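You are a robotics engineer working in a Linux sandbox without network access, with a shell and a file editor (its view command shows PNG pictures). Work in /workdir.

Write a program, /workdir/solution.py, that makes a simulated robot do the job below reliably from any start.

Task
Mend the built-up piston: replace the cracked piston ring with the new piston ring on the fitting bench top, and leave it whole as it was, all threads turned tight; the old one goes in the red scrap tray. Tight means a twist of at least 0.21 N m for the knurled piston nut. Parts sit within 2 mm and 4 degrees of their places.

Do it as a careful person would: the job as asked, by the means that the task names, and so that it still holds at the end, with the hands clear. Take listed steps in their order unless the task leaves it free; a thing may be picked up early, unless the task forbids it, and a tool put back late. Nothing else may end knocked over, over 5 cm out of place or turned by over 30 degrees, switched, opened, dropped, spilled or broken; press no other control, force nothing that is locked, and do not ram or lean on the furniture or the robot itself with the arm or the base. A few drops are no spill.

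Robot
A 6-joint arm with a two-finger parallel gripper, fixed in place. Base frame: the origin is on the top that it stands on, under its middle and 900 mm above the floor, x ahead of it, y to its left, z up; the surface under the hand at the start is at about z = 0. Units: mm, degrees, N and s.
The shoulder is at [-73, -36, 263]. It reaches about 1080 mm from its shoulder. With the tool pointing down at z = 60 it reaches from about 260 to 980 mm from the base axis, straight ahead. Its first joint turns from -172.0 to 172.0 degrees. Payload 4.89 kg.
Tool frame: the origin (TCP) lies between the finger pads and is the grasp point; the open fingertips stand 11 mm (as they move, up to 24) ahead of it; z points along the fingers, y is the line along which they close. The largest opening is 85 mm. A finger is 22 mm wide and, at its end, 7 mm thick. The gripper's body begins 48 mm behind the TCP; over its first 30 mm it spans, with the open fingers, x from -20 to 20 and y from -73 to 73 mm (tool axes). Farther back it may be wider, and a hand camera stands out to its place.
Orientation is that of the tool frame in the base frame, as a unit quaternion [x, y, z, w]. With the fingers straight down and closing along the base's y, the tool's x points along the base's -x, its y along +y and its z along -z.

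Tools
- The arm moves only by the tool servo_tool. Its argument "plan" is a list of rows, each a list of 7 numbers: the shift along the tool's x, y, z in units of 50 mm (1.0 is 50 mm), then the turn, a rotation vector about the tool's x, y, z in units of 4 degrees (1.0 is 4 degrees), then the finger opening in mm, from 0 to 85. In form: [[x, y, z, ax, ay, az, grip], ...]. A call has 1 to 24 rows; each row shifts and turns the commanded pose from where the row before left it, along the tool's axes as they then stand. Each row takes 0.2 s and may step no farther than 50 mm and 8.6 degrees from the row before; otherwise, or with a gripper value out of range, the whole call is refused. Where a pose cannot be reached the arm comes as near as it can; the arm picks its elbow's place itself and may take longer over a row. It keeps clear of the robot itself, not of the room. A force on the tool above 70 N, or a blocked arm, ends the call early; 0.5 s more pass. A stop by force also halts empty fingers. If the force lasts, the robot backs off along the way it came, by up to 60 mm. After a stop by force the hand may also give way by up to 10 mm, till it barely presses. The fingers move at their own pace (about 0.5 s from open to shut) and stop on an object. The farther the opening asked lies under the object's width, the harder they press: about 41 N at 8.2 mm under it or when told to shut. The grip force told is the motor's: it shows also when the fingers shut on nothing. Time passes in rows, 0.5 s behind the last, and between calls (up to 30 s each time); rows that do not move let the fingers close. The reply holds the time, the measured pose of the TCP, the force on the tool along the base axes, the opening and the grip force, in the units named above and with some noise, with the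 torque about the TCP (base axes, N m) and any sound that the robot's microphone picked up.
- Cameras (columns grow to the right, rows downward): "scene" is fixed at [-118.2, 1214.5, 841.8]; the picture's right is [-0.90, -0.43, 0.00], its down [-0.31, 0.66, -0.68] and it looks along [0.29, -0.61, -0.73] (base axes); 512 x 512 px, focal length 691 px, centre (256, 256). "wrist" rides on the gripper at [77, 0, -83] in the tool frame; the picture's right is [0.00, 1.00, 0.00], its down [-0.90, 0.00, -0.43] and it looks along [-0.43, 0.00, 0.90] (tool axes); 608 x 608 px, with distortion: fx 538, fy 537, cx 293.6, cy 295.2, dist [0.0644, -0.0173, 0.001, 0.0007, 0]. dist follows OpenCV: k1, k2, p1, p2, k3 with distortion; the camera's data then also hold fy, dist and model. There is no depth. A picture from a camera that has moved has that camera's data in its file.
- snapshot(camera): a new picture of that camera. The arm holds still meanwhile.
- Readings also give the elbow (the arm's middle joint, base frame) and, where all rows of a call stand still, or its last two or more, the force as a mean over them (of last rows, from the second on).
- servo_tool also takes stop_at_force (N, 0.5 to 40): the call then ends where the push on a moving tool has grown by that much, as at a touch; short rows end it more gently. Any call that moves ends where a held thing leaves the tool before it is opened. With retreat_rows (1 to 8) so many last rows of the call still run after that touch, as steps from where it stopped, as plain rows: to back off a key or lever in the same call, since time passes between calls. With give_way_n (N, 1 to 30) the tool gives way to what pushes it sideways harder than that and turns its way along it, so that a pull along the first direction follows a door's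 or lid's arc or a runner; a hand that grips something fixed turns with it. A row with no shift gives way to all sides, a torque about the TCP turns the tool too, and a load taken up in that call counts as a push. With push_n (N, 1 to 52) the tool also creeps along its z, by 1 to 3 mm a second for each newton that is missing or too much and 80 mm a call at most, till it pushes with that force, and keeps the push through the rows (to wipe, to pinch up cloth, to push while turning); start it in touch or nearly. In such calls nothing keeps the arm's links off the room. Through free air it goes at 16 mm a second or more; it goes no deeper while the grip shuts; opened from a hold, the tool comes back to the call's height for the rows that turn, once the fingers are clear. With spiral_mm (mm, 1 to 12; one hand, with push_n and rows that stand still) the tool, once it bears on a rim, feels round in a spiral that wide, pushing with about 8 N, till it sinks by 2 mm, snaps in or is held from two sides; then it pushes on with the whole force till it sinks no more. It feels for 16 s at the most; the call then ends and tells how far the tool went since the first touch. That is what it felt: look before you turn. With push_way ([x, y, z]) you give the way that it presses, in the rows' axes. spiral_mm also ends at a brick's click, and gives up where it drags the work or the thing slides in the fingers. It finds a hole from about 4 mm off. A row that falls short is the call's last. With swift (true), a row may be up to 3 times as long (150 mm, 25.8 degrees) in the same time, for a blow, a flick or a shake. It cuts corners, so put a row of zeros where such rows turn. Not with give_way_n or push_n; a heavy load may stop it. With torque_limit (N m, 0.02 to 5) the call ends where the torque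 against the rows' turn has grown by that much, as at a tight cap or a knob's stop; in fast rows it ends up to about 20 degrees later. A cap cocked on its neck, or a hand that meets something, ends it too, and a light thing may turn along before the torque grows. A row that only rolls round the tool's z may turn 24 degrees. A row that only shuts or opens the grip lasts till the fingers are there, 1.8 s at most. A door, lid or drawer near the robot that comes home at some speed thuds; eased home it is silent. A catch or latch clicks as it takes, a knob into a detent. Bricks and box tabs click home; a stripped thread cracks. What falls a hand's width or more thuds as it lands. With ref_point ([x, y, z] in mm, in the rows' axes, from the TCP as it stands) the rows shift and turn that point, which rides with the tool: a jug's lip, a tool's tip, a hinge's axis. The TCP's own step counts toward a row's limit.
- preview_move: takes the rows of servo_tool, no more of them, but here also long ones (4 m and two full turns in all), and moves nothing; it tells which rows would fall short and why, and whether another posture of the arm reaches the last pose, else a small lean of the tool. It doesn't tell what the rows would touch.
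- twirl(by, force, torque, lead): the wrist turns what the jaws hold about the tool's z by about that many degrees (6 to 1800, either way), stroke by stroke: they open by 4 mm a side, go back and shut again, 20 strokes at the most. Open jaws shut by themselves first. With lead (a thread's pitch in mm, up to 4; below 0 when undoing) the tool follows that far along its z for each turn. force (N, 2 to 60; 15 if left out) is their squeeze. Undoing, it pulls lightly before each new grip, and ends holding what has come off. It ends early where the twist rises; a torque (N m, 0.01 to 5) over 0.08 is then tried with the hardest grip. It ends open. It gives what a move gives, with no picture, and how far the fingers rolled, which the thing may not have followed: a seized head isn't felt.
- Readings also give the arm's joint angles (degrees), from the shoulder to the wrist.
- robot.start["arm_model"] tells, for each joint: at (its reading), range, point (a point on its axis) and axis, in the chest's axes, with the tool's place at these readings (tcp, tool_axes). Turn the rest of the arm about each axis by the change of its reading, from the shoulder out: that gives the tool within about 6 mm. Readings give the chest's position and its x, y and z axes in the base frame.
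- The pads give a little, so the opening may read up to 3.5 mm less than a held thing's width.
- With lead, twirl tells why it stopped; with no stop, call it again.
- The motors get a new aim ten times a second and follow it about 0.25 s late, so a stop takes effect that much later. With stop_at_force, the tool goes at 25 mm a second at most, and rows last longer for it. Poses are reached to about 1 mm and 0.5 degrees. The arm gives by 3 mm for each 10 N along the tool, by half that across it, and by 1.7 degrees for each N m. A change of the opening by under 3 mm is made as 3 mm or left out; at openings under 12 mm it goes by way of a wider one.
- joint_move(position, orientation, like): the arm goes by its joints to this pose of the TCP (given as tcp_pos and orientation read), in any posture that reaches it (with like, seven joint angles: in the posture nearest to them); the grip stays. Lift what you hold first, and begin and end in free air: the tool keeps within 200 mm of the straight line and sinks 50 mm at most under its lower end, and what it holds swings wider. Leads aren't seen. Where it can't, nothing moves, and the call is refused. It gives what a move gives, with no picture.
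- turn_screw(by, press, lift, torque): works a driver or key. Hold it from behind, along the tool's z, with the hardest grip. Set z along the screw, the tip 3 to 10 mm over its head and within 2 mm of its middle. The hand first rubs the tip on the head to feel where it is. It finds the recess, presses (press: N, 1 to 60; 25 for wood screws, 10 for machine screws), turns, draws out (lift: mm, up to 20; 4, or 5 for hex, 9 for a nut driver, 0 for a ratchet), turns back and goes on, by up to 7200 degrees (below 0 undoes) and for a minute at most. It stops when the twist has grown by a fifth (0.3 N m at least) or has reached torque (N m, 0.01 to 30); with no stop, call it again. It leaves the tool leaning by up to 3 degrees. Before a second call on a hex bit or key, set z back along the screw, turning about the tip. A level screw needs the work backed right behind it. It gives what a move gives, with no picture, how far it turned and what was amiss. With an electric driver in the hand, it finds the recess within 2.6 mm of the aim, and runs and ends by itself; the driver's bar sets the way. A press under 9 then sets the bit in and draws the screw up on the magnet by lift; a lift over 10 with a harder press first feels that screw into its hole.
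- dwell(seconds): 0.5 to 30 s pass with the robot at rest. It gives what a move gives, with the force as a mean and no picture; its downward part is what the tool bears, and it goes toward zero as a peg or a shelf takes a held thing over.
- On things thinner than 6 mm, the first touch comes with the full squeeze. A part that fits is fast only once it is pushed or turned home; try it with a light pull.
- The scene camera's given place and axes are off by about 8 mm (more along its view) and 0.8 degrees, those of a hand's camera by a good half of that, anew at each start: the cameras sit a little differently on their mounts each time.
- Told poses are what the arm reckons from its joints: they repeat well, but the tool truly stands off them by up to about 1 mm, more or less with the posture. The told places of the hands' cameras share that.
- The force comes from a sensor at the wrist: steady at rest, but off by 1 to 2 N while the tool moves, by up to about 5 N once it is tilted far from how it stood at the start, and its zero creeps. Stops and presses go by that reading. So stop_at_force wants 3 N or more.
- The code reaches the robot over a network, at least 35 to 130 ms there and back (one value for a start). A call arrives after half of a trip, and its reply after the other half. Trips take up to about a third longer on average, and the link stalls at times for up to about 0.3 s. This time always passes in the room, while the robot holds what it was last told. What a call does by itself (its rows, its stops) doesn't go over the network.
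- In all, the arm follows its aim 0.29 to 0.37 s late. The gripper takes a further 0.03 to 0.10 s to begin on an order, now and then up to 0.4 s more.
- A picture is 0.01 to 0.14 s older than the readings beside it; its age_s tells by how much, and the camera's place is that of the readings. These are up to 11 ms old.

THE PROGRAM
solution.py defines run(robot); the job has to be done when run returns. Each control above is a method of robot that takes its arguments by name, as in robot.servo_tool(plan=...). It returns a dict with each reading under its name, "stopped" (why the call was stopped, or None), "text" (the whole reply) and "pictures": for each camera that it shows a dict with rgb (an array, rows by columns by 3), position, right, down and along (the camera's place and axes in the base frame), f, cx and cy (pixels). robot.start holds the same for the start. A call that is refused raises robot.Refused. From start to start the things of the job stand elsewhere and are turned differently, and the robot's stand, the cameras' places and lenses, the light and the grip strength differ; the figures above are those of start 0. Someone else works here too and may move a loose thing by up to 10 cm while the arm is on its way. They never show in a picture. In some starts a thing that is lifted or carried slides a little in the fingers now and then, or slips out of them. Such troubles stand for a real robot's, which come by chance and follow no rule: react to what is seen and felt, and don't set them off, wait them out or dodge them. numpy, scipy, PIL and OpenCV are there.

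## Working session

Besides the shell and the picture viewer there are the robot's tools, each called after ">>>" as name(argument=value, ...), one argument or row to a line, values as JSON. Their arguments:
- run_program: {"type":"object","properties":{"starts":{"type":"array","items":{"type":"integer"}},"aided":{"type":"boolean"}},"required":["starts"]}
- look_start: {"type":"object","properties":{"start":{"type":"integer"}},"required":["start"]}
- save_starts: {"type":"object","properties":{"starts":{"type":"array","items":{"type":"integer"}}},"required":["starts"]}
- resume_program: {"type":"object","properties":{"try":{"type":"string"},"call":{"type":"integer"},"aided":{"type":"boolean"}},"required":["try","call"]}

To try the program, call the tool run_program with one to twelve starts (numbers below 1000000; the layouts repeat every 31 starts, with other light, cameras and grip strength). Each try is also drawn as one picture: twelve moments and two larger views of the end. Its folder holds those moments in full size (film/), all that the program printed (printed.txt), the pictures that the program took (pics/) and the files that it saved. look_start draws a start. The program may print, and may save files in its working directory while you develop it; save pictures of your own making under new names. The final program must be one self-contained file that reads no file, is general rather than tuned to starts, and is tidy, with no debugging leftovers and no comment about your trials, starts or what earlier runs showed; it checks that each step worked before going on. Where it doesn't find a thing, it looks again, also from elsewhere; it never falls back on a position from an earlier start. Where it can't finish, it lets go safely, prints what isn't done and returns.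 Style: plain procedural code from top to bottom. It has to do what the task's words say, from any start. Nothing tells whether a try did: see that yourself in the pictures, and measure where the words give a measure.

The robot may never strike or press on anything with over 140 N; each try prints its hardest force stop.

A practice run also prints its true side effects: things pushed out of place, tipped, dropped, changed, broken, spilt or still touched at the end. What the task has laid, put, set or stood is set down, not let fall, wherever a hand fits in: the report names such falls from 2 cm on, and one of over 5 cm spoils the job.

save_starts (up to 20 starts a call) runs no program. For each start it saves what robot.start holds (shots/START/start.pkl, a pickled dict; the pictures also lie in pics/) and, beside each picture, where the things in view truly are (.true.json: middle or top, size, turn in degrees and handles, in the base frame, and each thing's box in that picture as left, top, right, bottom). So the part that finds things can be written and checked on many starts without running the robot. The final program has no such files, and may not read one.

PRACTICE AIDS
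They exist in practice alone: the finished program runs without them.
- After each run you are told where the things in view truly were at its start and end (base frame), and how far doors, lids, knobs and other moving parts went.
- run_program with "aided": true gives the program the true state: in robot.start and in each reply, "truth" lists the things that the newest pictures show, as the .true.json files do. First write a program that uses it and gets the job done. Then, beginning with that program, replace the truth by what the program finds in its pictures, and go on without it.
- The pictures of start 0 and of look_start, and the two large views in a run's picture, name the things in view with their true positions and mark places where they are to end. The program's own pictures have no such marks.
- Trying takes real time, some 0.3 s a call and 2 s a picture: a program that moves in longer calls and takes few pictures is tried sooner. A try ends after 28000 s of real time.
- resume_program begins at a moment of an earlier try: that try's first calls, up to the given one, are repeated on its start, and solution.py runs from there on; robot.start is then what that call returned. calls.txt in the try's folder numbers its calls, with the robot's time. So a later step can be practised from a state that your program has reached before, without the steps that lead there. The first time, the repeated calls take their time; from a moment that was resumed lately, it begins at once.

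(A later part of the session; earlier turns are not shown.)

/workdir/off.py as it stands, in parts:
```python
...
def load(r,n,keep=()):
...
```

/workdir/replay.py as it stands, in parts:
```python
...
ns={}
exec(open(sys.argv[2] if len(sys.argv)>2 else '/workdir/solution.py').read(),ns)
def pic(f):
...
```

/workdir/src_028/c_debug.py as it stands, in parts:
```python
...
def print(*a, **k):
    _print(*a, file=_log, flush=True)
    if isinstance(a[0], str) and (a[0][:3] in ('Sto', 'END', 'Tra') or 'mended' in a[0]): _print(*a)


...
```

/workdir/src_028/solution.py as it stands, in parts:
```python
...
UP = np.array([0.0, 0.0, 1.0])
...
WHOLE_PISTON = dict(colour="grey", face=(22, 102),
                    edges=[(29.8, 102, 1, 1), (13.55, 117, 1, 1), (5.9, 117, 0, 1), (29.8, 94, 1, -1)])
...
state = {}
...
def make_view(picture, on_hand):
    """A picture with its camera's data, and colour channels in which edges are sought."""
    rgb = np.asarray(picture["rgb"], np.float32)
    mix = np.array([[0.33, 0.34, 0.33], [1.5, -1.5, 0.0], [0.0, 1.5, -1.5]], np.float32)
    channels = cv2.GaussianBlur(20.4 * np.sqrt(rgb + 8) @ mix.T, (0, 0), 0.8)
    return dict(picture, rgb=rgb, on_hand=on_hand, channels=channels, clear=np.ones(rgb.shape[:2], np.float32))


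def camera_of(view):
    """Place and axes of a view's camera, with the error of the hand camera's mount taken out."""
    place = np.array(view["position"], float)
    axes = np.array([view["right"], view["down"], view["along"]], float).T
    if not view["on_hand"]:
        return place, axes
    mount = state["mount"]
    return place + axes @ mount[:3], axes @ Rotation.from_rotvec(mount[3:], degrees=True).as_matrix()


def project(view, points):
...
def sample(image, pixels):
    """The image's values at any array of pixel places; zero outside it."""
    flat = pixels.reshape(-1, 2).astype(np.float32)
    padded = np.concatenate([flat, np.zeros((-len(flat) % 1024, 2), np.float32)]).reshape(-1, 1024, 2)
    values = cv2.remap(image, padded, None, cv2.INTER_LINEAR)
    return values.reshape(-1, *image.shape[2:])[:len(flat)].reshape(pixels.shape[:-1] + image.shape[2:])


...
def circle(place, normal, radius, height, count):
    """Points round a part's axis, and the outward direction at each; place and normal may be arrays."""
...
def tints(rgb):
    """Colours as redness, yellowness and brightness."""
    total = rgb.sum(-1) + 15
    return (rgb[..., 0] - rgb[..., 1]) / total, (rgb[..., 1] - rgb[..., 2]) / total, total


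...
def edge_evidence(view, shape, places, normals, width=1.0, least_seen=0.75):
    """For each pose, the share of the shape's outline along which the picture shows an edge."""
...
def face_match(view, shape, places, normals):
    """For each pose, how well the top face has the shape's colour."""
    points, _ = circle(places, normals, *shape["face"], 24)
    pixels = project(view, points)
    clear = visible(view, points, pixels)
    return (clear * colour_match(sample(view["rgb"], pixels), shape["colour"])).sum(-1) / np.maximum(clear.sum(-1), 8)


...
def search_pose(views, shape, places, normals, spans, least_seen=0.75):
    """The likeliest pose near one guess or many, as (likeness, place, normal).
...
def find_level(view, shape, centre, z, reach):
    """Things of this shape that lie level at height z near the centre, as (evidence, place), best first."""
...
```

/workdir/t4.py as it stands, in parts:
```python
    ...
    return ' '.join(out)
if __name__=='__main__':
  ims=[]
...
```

View /workdir/v/a.png

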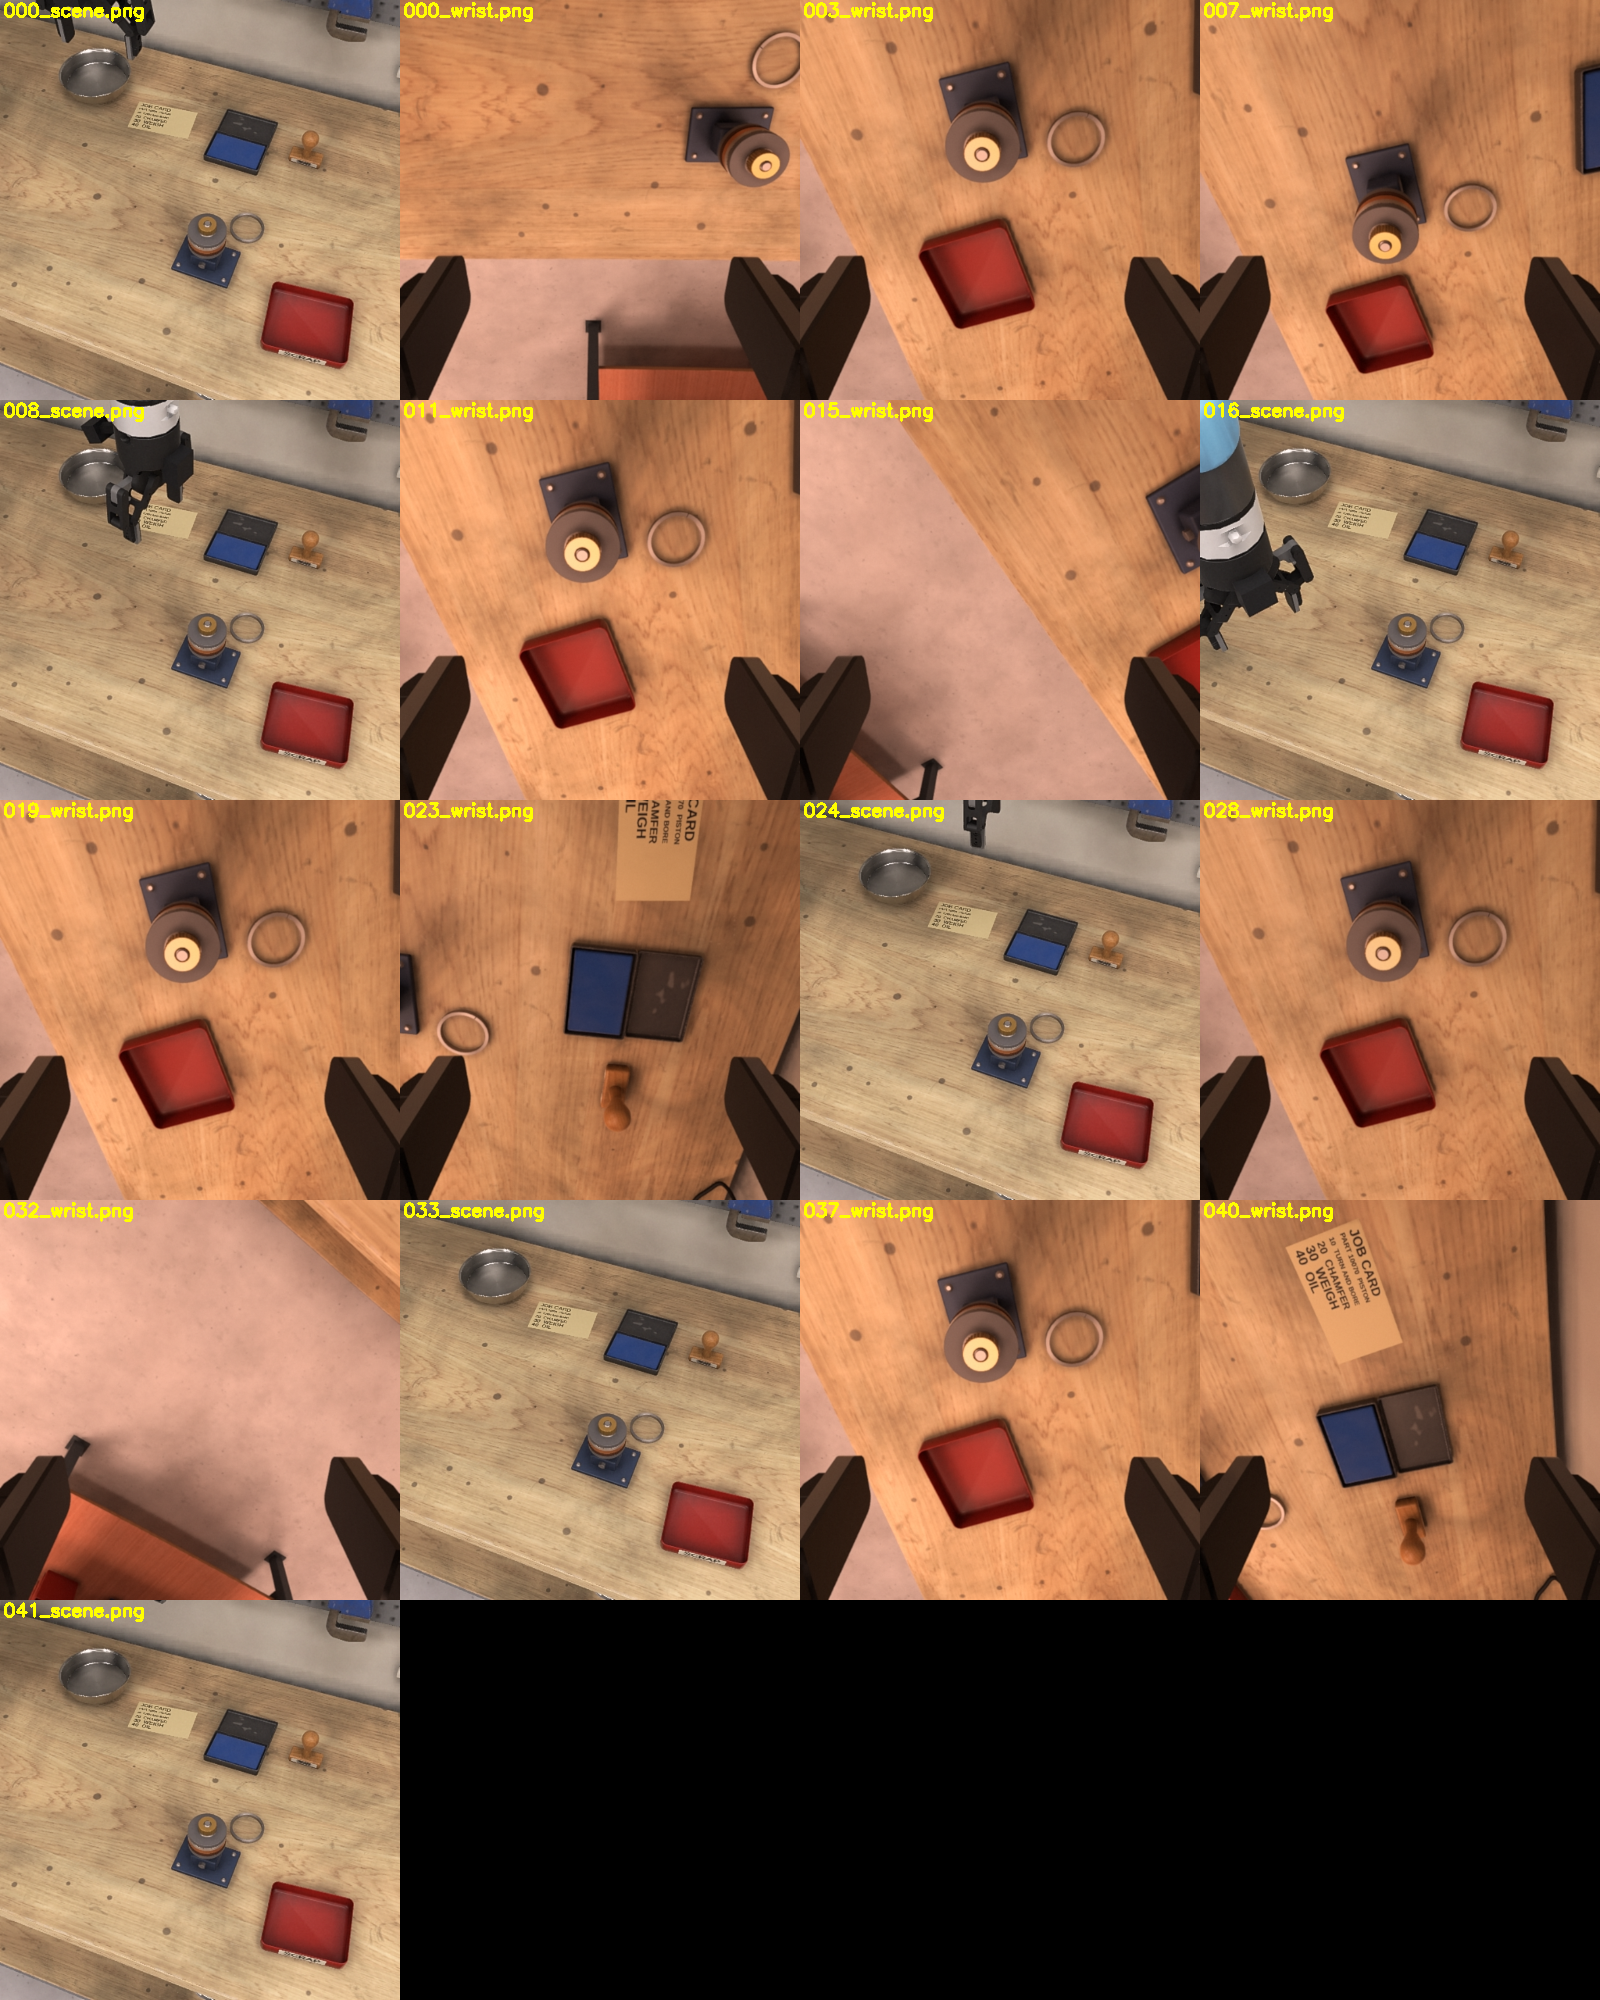

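```bash
cd /workdir && ls shots | tr '\n' ' '; ls shots/$(ls shots | head -1) shots/$(ls shots | head -1)/pics; ls *.py *.sh; cat > t1.py <<'EOF'
import json,cv2,numpy as np
exec(open('/workdir/solution.py').read())
np.set_printoptions(precision=3,suppress=True)
def pic(f):
    j=json.load(open(f.replace('.png','.json'))); j['rgb']=cv2.imread(f)[...,::-1].copy(); return j
state.update(mount=np.zeros(6),grey=(.01,.005),held=None)
v=make_view(pic('runs/028_start2275/pics/003_wrist.png'),True)
for score,place in find_level(v,WHOLE_PISTON,np.array([94,670.]),0,160)[:2]:
    s,p,_=search_pose([v],WHOLE_PISTON,place,UP,np.diag([3,3,6,0,0,0])[:3])
    c=np.median(sample(v['rgb'],project(v,circle(p,UP,22,102,24)[0])),0)
    print(score,s,p,'edges',edge_evidence(v,WHOLE_PISTON,p,UP),'face',face_match(v,WHOLE_PISTON,p,UP),c,tints(c))
EOF
python3 t1.py
```

```text
0 1 10 11 12 13 14 15 16 17 18 19 2 3 4 5 6 7 8 9 shots/0:
pics
start.pkl

shots/0/pics:
000_scene.json
000_scene.png
000_scene.true.json
000_wrist.json
000_wrist.png
000_wrist.true.json
build.sh
ev.sh
head.py
lg.sh
m1.py
m2.py
mont.py
odd.sh
off.py
pk.py
replay.py
slips.py
solution.py
t1.py
t10.py
t11.py
t12.py
t13.py
t14.py
t15.py
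t16.py
t17.py
t18.py
t19.py
t2.py
t20.py
t3.py
t4.py
t5.py
t6.py
t7.py
t8.py
t9.py
0.41571530875594903 0.41701058082567466 [ 91.255 669.741   0.868] edges 0.8307273354034624 face 0.0037805053095022836 [122.429  87.031  73.382] (np.float32(0.11884777), np.float32(0.045825943), np.float32(297.84277))
0.16073695854376405 0.41697411762427444 [ 91.245 669.703   0.989] edges 0.8307392822411696 face 0.003787100315093994 [122.469  87.048  73.42 ] (np.float32(0.11888537), np.float32(0.045740902), np.float32(297.9375))
```

>>> save_starts(
  starts=[2275,3000,3001,3002,3003,3004,3005,3006,3007,3008,3009,3010,3011,3012,3013,3014,3015,3016,3017,3018],
)

```text
shots/2275: start.pkl, pics/000_scene.true.json, pics/000_wrist.true.json
shots/3000: start.pkl, pics/000_scene.true.json, pics/000_wrist.true.json
shots/3001: start.pkl, pics/000_scene.true.json, pics/000_wrist.true.json
shots/3002: start.pkl, pics/000_scene.true.json, pics/000_wrist.true.json
shots/3003: start.pkl, pics/000_scene.true.json, pics/000_wrist.true.json
shots/3004: start.pkl, pics/000_scene.true.json, pics/000_wrist.true.json
shots/3005: start.pkl, pics/000_scene.true.json, pics/000_wrist.true.json
shots/3006: start.pkl, pics/000_scene.true.json, pics/000_wrist.true.json
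shots/3007: start.pkl, pics/000_scene.true.json, pics/000_wrist.true.json
shots/3008: start.pkl, pics/000_scene.true.json, pics/000_wrist.true.json
shots/3009: start.pkl, pics/000_scene.true.json, pics/000_wrist.true.json
shots/3010: start.pkl, pics/000_scene.true.json, pics/000_wrist.true.json
shots/3011: start.pkl, pics/000_scene.true.json, pics/000_wrist.true.json
shots/3012: start.pkl, pics/000_scene.true.json, pics/000_wrist.true.json
shots/3013: start.pkl, pics/000_scene.true.json, pics/000_wrist.true.json
shots/3014: start.pkl, pics/000_scene.true.json, pics/000_wrist.true.json
shots/3015: start.pkl, pics/000_scene.true.json, pics/000_wrist.true.json
shots/3016: start.pkl, pics/000_scene.true.json, pics/000_wrist.true.json
shots/3017: start.pkl, pics/000_scene.true.json, pics/000_wrist.true.json
shots/3018: start.pkl, pics/000_scene.true.json, pics/000_wrist.true.json
```

>>> save_starts(
  starts=[3019,3020,3021,3022,3023,3024,3025,3026,3027,3028,3029,3030,3031,3032,3033,3034,3035,3036,3037,3038],
)

```text
shots/3019: start.pkl, pics/000_scene.true.json, pics/000_wrist.true.json
shots/3020: start.pkl, pics/000_scene.true.json, pics/000_wrist.true.json
shots/3021: start.pkl, pics/000_scene.true.json, pics/000_wrist.true.json
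shots/3022: start.pkl, pics/000_scene.true.json, pics/000_wrist.true.json
shots/3023: start.pkl, pics/000_scene.true.json, pics/000_wrist.true.json
shots/3024: start.pkl, pics/000_scene.true.json, pics/000_wrist.true.json
shots/3025: start.pkl, pics/000_scene.true.json, pics/000_wrist.true.json
shots/3026: start.pkl, pics/000_scene.true.json, pics/000_wrist.true.json
shots/3027: start.pkl, pics/000_scene.true.json, pics/000_wrist.true.json
shots/3028: start.pkl, pics/000_scene.true.json, pics/000_wrist.true.json
shots/3029: start.pkl, pics/000_scene.true.json, pics/000_wrist.true.json
shots/3030: start.pkl, pics/000_scene.true.json, pics/000_wrist.true.json
shots/3031: start.pkl, pics/000_scene.true.json, pics/000_wrist.true.json
shots/3032: start.pkl, pics/000_scene.true.json, pics/000_wrist.true.json
shots/3033: start.pkl, pics/000_scene.true.json, pics/000_wrist.true.json
shots/3034: start.pkl, pics/000_scene.true.json, pics/000_wrist.true.json
shots/3035: start.pkl, pics/000_scene.true.json, pics/000_wrist.true.json
shots/3036: start.pkl, pics/000_scene.true.json, pics/000_wrist.true.json
shots/3037: start.pkl, pics/000_scene.true.json, pics/000_wrist.true.json
shots/3038: start.pkl, pics/000_scene.true.json, pics/000_wrist.true.json
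```

>>> save_starts(
  starts=[3039,3040,3041,3042,3043,3044,3045,3046,3047,3048,3049,3050,3051,3052,3053,3054,3055,3056,3057,3058],
)

```text
shots/3039: start.pkl, pics/000_scene.true.json, pics/000_wrist.true.json
shots/3040: start.pkl, pics/000_scene.true.json, pics/000_wrist.true.json
shots/3041: start.pkl, pics/000_scene.true.json, pics/000_wrist.true.json
shots/3042: start.pkl, pics/000_scene.true.json, pics/000_wrist.true.json
shots/3043: start.pkl, pics/000_scene.true.json, pics/000_wrist.true.json
shots/3044: start.pkl, pics/000_scene.true.json, pics/000_wrist.true.json
shots/3045: start.pkl, pics/000_scene.true.json, pics/000_wrist.true.json
shots/3046: start.pkl, pics/000_scene.true.json, pics/000_wrist.true.json
shots/3047: start.pkl, pics/000_scene.true.json, pics/000_wrist.true.json
shots/3048: start.pkl, pics/000_scene.true.json, pics/000_wrist.true.json
shots/3049: start.pkl, pics/000_scene.true.json, pics/000_wrist.true.json
shots/3050: start.pkl, pics/000_scene.true.json, pics/000_wrist.true.json
shots/3051: start.pkl, pics/000_scene.true.json, pics/000_wrist.true.json
shots/3052: start.pkl, pics/000_scene.true.json, pics/000_wrist.true.json
shots/3053: start.pkl, pics/000_scene.true.json, pics/000_wrist.true.json
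shots/3054: start.pkl, pics/000_scene.true.json, pics/000_wrist.true.json
shots/3055: start.pkl, pics/000_scene.true.json, pics/000_wrist.true.json
shots/3056: start.pkl, pics/000_scene.true.json, pics/000_wrist.true.json
shots/3057: start.pkl, pics/000_scene.true.json, pics/000_wrist.true.json
shots/3058: start.pkl, pics/000_scene.true.json, pics/000_wrist.true.json
```

>>> save_starts(
  starts=[3059,3060,3061,3062,3063,3064,3065,3066,3067,3068,3069,3070,3071,3072,3073,3074,3075,3076,3077,3078],
)

```text
shots/3059: start.pkl, pics/000_scene.true.json, pics/000_wrist.true.json
shots/3060: start.pkl, pics/000_scene.true.json, pics/000_wrist.true.json
shots/3061: start.pkl, pics/000_scene.true.json, pics/000_wrist.true.json
shots/3062: start.pkl, pics/000_scene.true.json, pics/000_wrist.true.json
shots/3063: start.pkl, pics/000_scene.true.json, pics/000_wrist.true.json
shots/3064: start.pkl, pics/000_scene.true.json, pics/000_wrist.true.json
shots/3065: start.pkl, pics/000_scene.true.json, pics/000_wrist.true.json
shots/3066: start.pkl, pics/000_scene.true.json, pics/000_wrist.true.json
shots/3067: start.pkl, pics/000_scene.true.json, pics/000_wrist.true.json
shots/3068: start.pkl, pics/000_scene.true.json, pics/000_wrist.true.json
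shots/3069: start.pkl, pics/000_scene.true.json, pics/000_wrist.true.json
shots/3070: start.pkl, pics/000_scene.true.json, pics/000_wrist.true.json
shots/3071: start.pkl, pics/000_scene.true.json, pics/000_wrist.true.json
shots/3072: start.pkl, pics/000_scene.true.json, pics/000_wrist.true.json
shots/3073: start.pkl, pics/000_scene.true.json, pics/000_wrist.true.json
shots/3074: start.pkl, pics/000_scene.true.json, pics/000_wrist.true.json
shots/3075: start.pkl, pics/000_scene.true.json, pics/000_wrist.true.json
shots/3076: start.pkl, pics/000_scene.true.json, pics/000_wrist.true.json
shots/3077: start.pkl, pics/000_scene.true.json, pics/000_wrist.true.json
shots/3078: start.pkl, pics/000_scene.true.json, pics/000_wrist.true.json
```

>>> save_starts(
  starts=[3079,3080,3081,3082,3083,3084,3085,3086,3087,3088,3089,3090,3091,3092,3093,3094,3095,3096,3097,3098],
)

```text
shots/3079: start.pkl, pics/000_scene.true.json, pics/000_wrist.true.json
shots/3080: start.pkl, pics/000_scene.true.json, pics/000_wrist.true.json
shots/3081: start.pkl, pics/000_scene.true.json, pics/000_wrist.true.json
shots/3082: start.pkl, pics/000_scene.true.json, pics/000_wrist.true.json
shots/3083: start.pkl, pics/000_scene.true.json, pics/000_wrist.true.json
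shots/3084: start.pkl, pics/000_scene.true.json, pics/000_wrist.true.json
shots/3085: start.pkl, pics/000_scene.true.json, pics/000_wrist.true.json
shots/3086: start.pkl, pics/000_scene.true.json, pics/000_wrist.true.json
shots/3087: start.pkl, pics/000_scene.true.json, pics/000_wrist.true.json
shots/3088: start.pkl, pics/000_scene.true.json, pics/000_wrist.true.json
shots/3089: start.pkl, pics/000_scene.true.json, pics/000_wrist.true.json
shots/3090: start.pkl, pics/000_scene.true.json, pics/000_wrist.true.json
shots/3091: start.pkl, pics/000_scene.true.json, pics/000_wrist.true.json
shots/3092: start.pkl, pics/000_scene.true.json, pics/000_wrist.true.json
shots/3093: start.pkl, pics/000_scene.true.json, pics/000_wrist.true.json
shots/3094: start.pkl, pics/000_scene.true.json, pics/000_wrist.true.json
shots/3095: start.pkl, pics/000_scene.true.json, pics/000_wrist.true.json
shots/3096: start.pkl, pics/000_scene.true.json, pics/000_wrist.true.json
shots/3097: start.pkl, pics/000_scene.true.json, pics/000_wrist.true.json
shots/3098: start.pkl, pics/000_scene.true.json, pics/000_wrist.true.json
```

>>> save_starts(
  starts=[3099,3100,3101,3102,3103,3104,3105,3106,3107,3108,3109,3110,3111,3112,3113,3114,3115,3116,3117,3118],
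)

```text
shots/3099: start.pkl, pics/000_scene.true.json, pics/000_wrist.true.json
shots/3100: start.pkl, pics/000_scene.true.json, pics/000_wrist.true.json
shots/3101: start.pkl, pics/000_scene.true.json, pics/000_wrist.true.json
shots/3102: start.pkl, pics/000_scene.true.json, pics/000_wrist.true.json
shots/3103: start.pkl, pics/000_scene.true.json, pics/000_wrist.true.json
shots/3104: start.pkl, pics/000_scene.true.json, pics/000_wrist.true.json
shots/3105: start.pkl, pics/000_scene.true.json, pics/000_wrist.true.json
shots/3106: start.pkl, pics/000_scene.true.json, pics/000_wrist.true.json
shots/3107: start.pkl, pics/000_scene.true.json, pics/000_wrist.true.json
shots/3108: start.pkl, pics/000_scene.true.json, pics/000_wrist.true.json
shots/3109: start.pkl, pics/000_scene.true.json, pics/000_wrist.true.json
shots/3110: start.pkl, pics/000_scene.true.json, pics/000_wrist.true.json
shots/3111: start.pkl, pics/000_scene.true.json, pics/000_wrist.true.json
shots/3112: start.pkl, pics/000_scene.true.json, pics/000_wrist.true.json
shots/3113: start.pkl, pics/000_scene.true.json, pics/000_wrist.true.json
shots/3114: start.pkl, pics/000_scene.true.json, pics/000_wrist.true.json
shots/3115: start.pkl, pics/000_scene.true.json, pics/000_wrist.true.json
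shots/3116: start.pkl, pics/000_scene.true.json, pics/000_wrist.true.json
shots/3117: start.pkl, pics/000_scene.true.json, pics/000_wrist.true.json
shots/3118: start.pkl, pics/000_scene.true.json, pics/000_wrist.true.json
```

```bash
cd /workdir && python3 - <<'EOF'
import cv2,glob,numpy as np
ss=[2275]+list(range(3000,3119))
for cam in ('wrist','scene'):
    ims=[]
    for s in ss:
        im=cv2.resize(cv2.imread(f'shots/{s}/pics/000_{cam}.png'),(128,128),interpolation=cv2.INTER_AREA)
        cv2.putText(im,str(s),(2,11),0,.4,(0,255,255),1); ims.append(im)
    cv2.imwrite(f'v/{cam}.png',np.vstack([np.hstack(ims[i:i+12]) for i in range(0,120,12)]))
EOF
head -c 900 shots/3000/pics/000_scene.true.json
```

```text
{"time_s": 0.0, "things": [{"name": "piston ring", "centre": [540.0, -60.0, 4.0], "size": [61.0, 61.0, 7.0], "yaw": -67.0, "tilt": 0, "foot_top_z": [0.0, 7.0], "box": [236, 299, 267, 320]}, {"name": "bronze spacer ring", "centre": [620.0, -144.0, 82.0], "size": [59.0, 59.0, 10.0], "yaw": 0.0, "tilt": 0, "foot_top_z": [77.0, 87.0], "box": [239, 335, 272, 347]}, {"name": "piston ring", "centre": [620.0, -144.0, 90.0], "size": [61.0, 61.0, 7.0], "yaw": 0.0, "tilt": 0, "foot_top_z": [87.0, 94.0], "box": [238, 329, 273, 343]}, {"name": "piston follower", "centre": [620.0, -144.0, 99.0], "size": [60.0, 60.0, 10.0], "yaw": 0.0, "tilt": 0, "foot_top_z": [94.0, 104.0], "box": [238, 312, 273, 341]}, {"name": "knurled piston nut", "centre": [620.0, -144.0, 110.0], "size": [28.0, 27.0, 13.0], "yaw": 0.0, "tilt": 0, "foot_top_z": [104.0, 117.0], "box": [247, 313, 264, 330]}, {"name": "cracked piston 
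```

View /workdir/v/wrist.png

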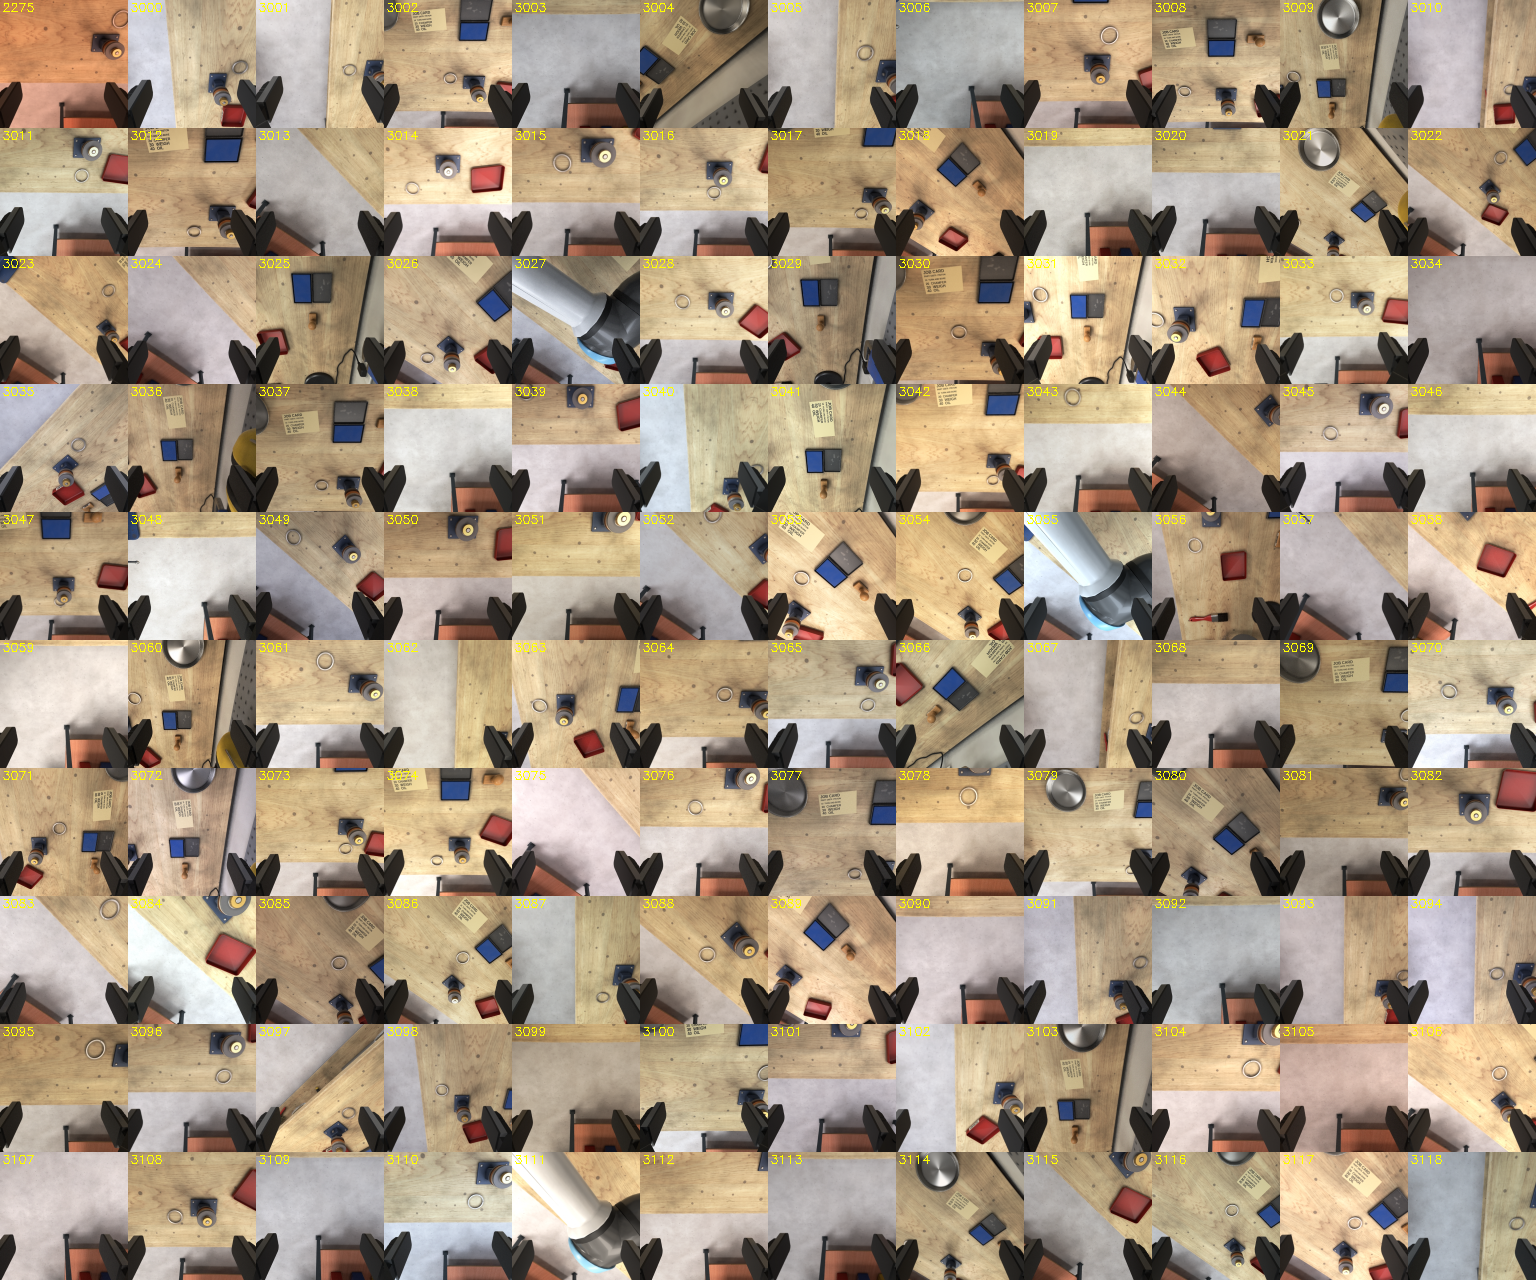

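View /workdir/v/scene.png

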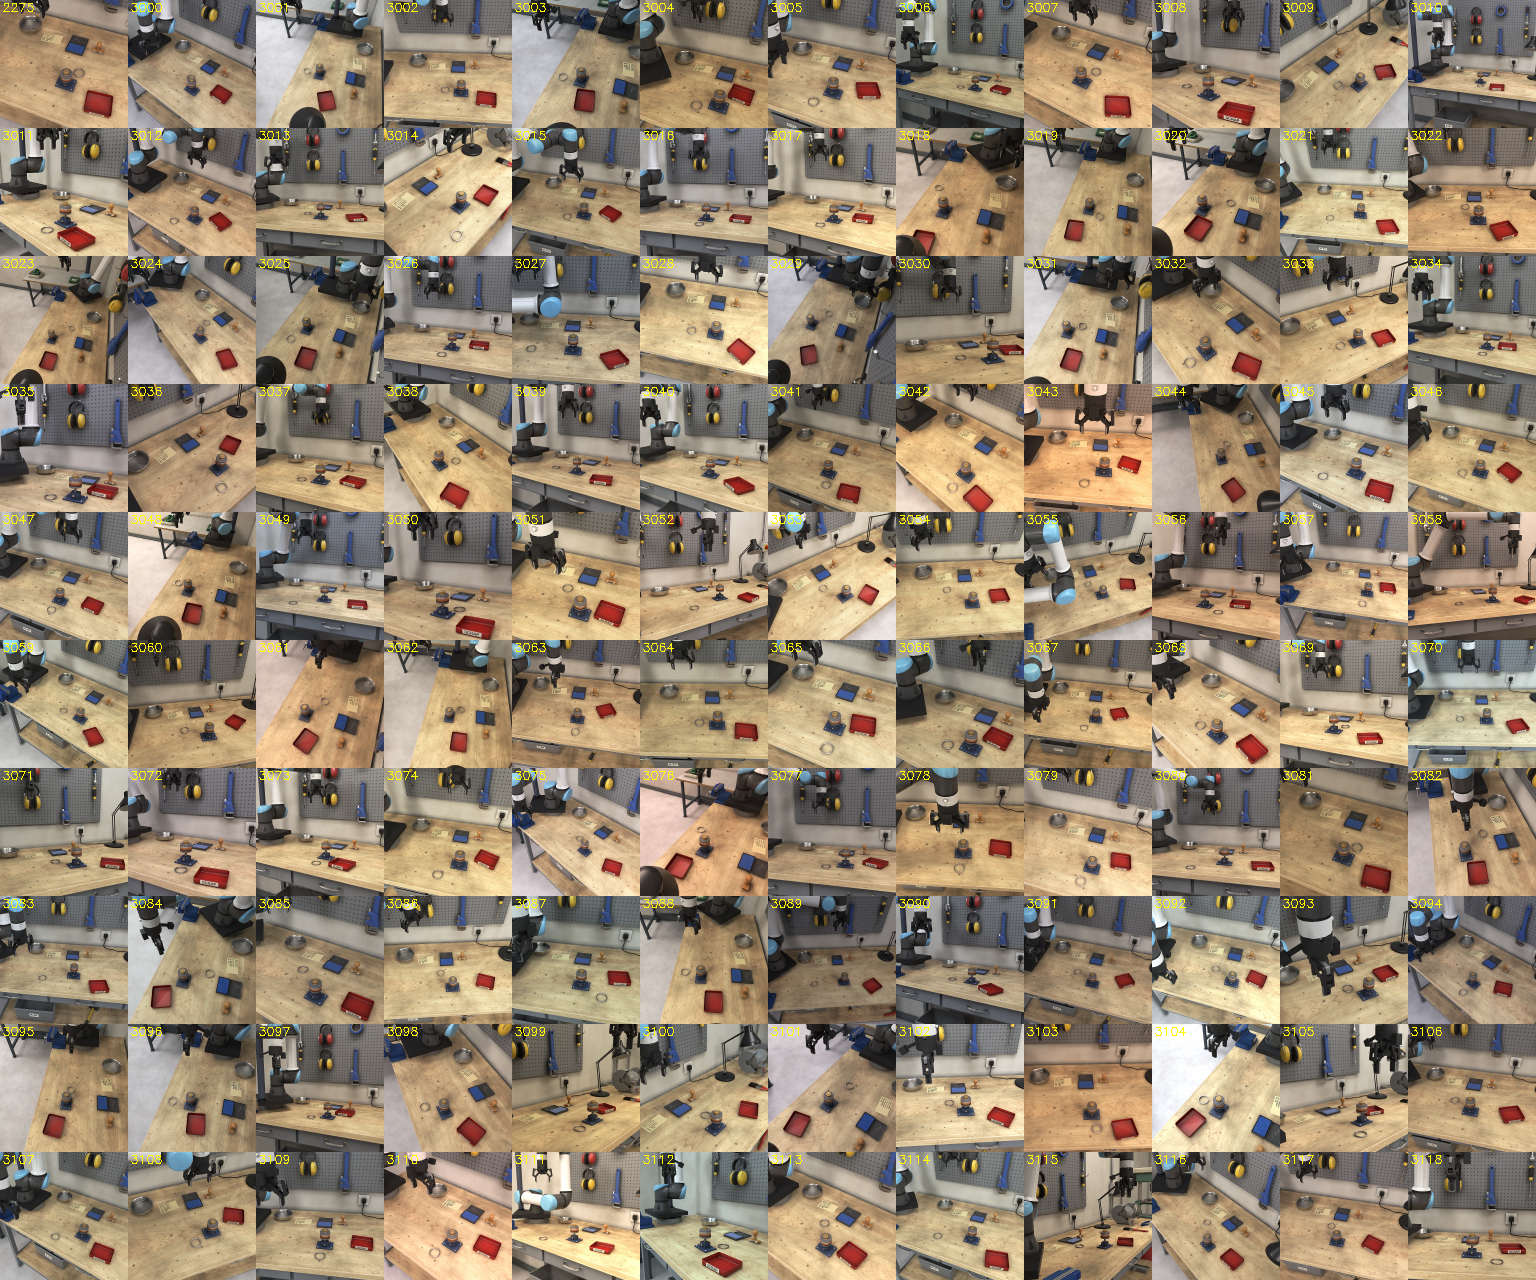

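```bash
cd /workdir && cat > wb1.py <<'EOF'
import json,cv2,glob,numpy as np
exec(open('/workdir/solution.py').read())
np.set_printoptions(precision=3,suppress=True,linewidth=200)
def pic(f):
    j=json.load(open(f.replace('.png','.json'))); j['rgb']=cv2.imread(f)[...,::-1].copy(); return j
def tcp_of(p):
    A=np.array([p['right'],p['down'],p['along']]).T
    C=np.array([[0,1,0],[-.9,0,-.43],[-.43,0,.9]]).T; C=C/np.linalg.norm(C,axis=0)
    R=Rotation.from_matrix(A@C.T)
    return np.array(p['position'])-R.apply([77,0,-83]),R.as_matrix()
state.update(mount=np.zeros(6),grey=(.01,.005),held=None)
if __name__=='__main__':
    ims=[]
    for s in (2275,3000,3031,3052,3084,3105):
        p=pic(f'shots/{s}/pics/000_wrist.png'); v=make_view(p,True); t,R=tcp_of(p)
        im=(255*(p['rgb'][...,::-1]/255)**0.6).astype(np.uint8).copy()
        pts=np.array([(x,side*y,z) for side in (-1,1) for x,y,z in [(x,42.5,z) for x in (-5,0,5) for z in (-12,-8,-4,0)]])
        for u in project(v,t+pts@R.T): cv2.circle(im,tuple(u.round().astype(int)),2,(0,255,0),-1)
        ims.append(im[300:])
    cv2.imwrite('v/a.png',np.vstack([np.hstack(ims[i:i+2]) for i in (0,2,4)]))
EOF
python3 wb1.py; for s in 3000 3001 3002 3003 3004; do cat shots/$s/pics/000_wrist.json | cut -c130-; echo; done
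```

```text
7, -0.9012], "f": 538.0, "cx": 293.6, "cy": 295.2, "fy": 537.0, "dist": [0.0644, -0.0173, 0.001, 0.0007, 0], "model": "radial", "age_s": 0.114}

0.9018], "f": 538.0, "cx": 293.6, "cy": 295.2, "fy": 537.0, "dist": [0.0644, -0.0173, 0.001, 0.0007, 0], "model": "radial", "age_s": 0.04}

5, -0.9029], "f": 538.0, "cx": 293.6, "cy": 295.2, "fy": 537.0, "dist": [0.0644, -0.0173, 0.001, 0.0007, 0], "model": "radial", "age_s": 0.043}

 -0.9024], "f": 538.0, "cx": 293.6, "cy": 295.2, "fy": 537.0, "dist": [0.0644, -0.0173, 0.001, 0.0007, 0], "model": "radial", "age_s": 0.034}

 -0.9025], "f": 538.0, "cx": 293.6, "cy": 295.2, "fy": 537.0, "dist": [0.0644, -0.0173, 0.001, 0.0007, 0], "model": "radial", "age_s": 0.018}
```

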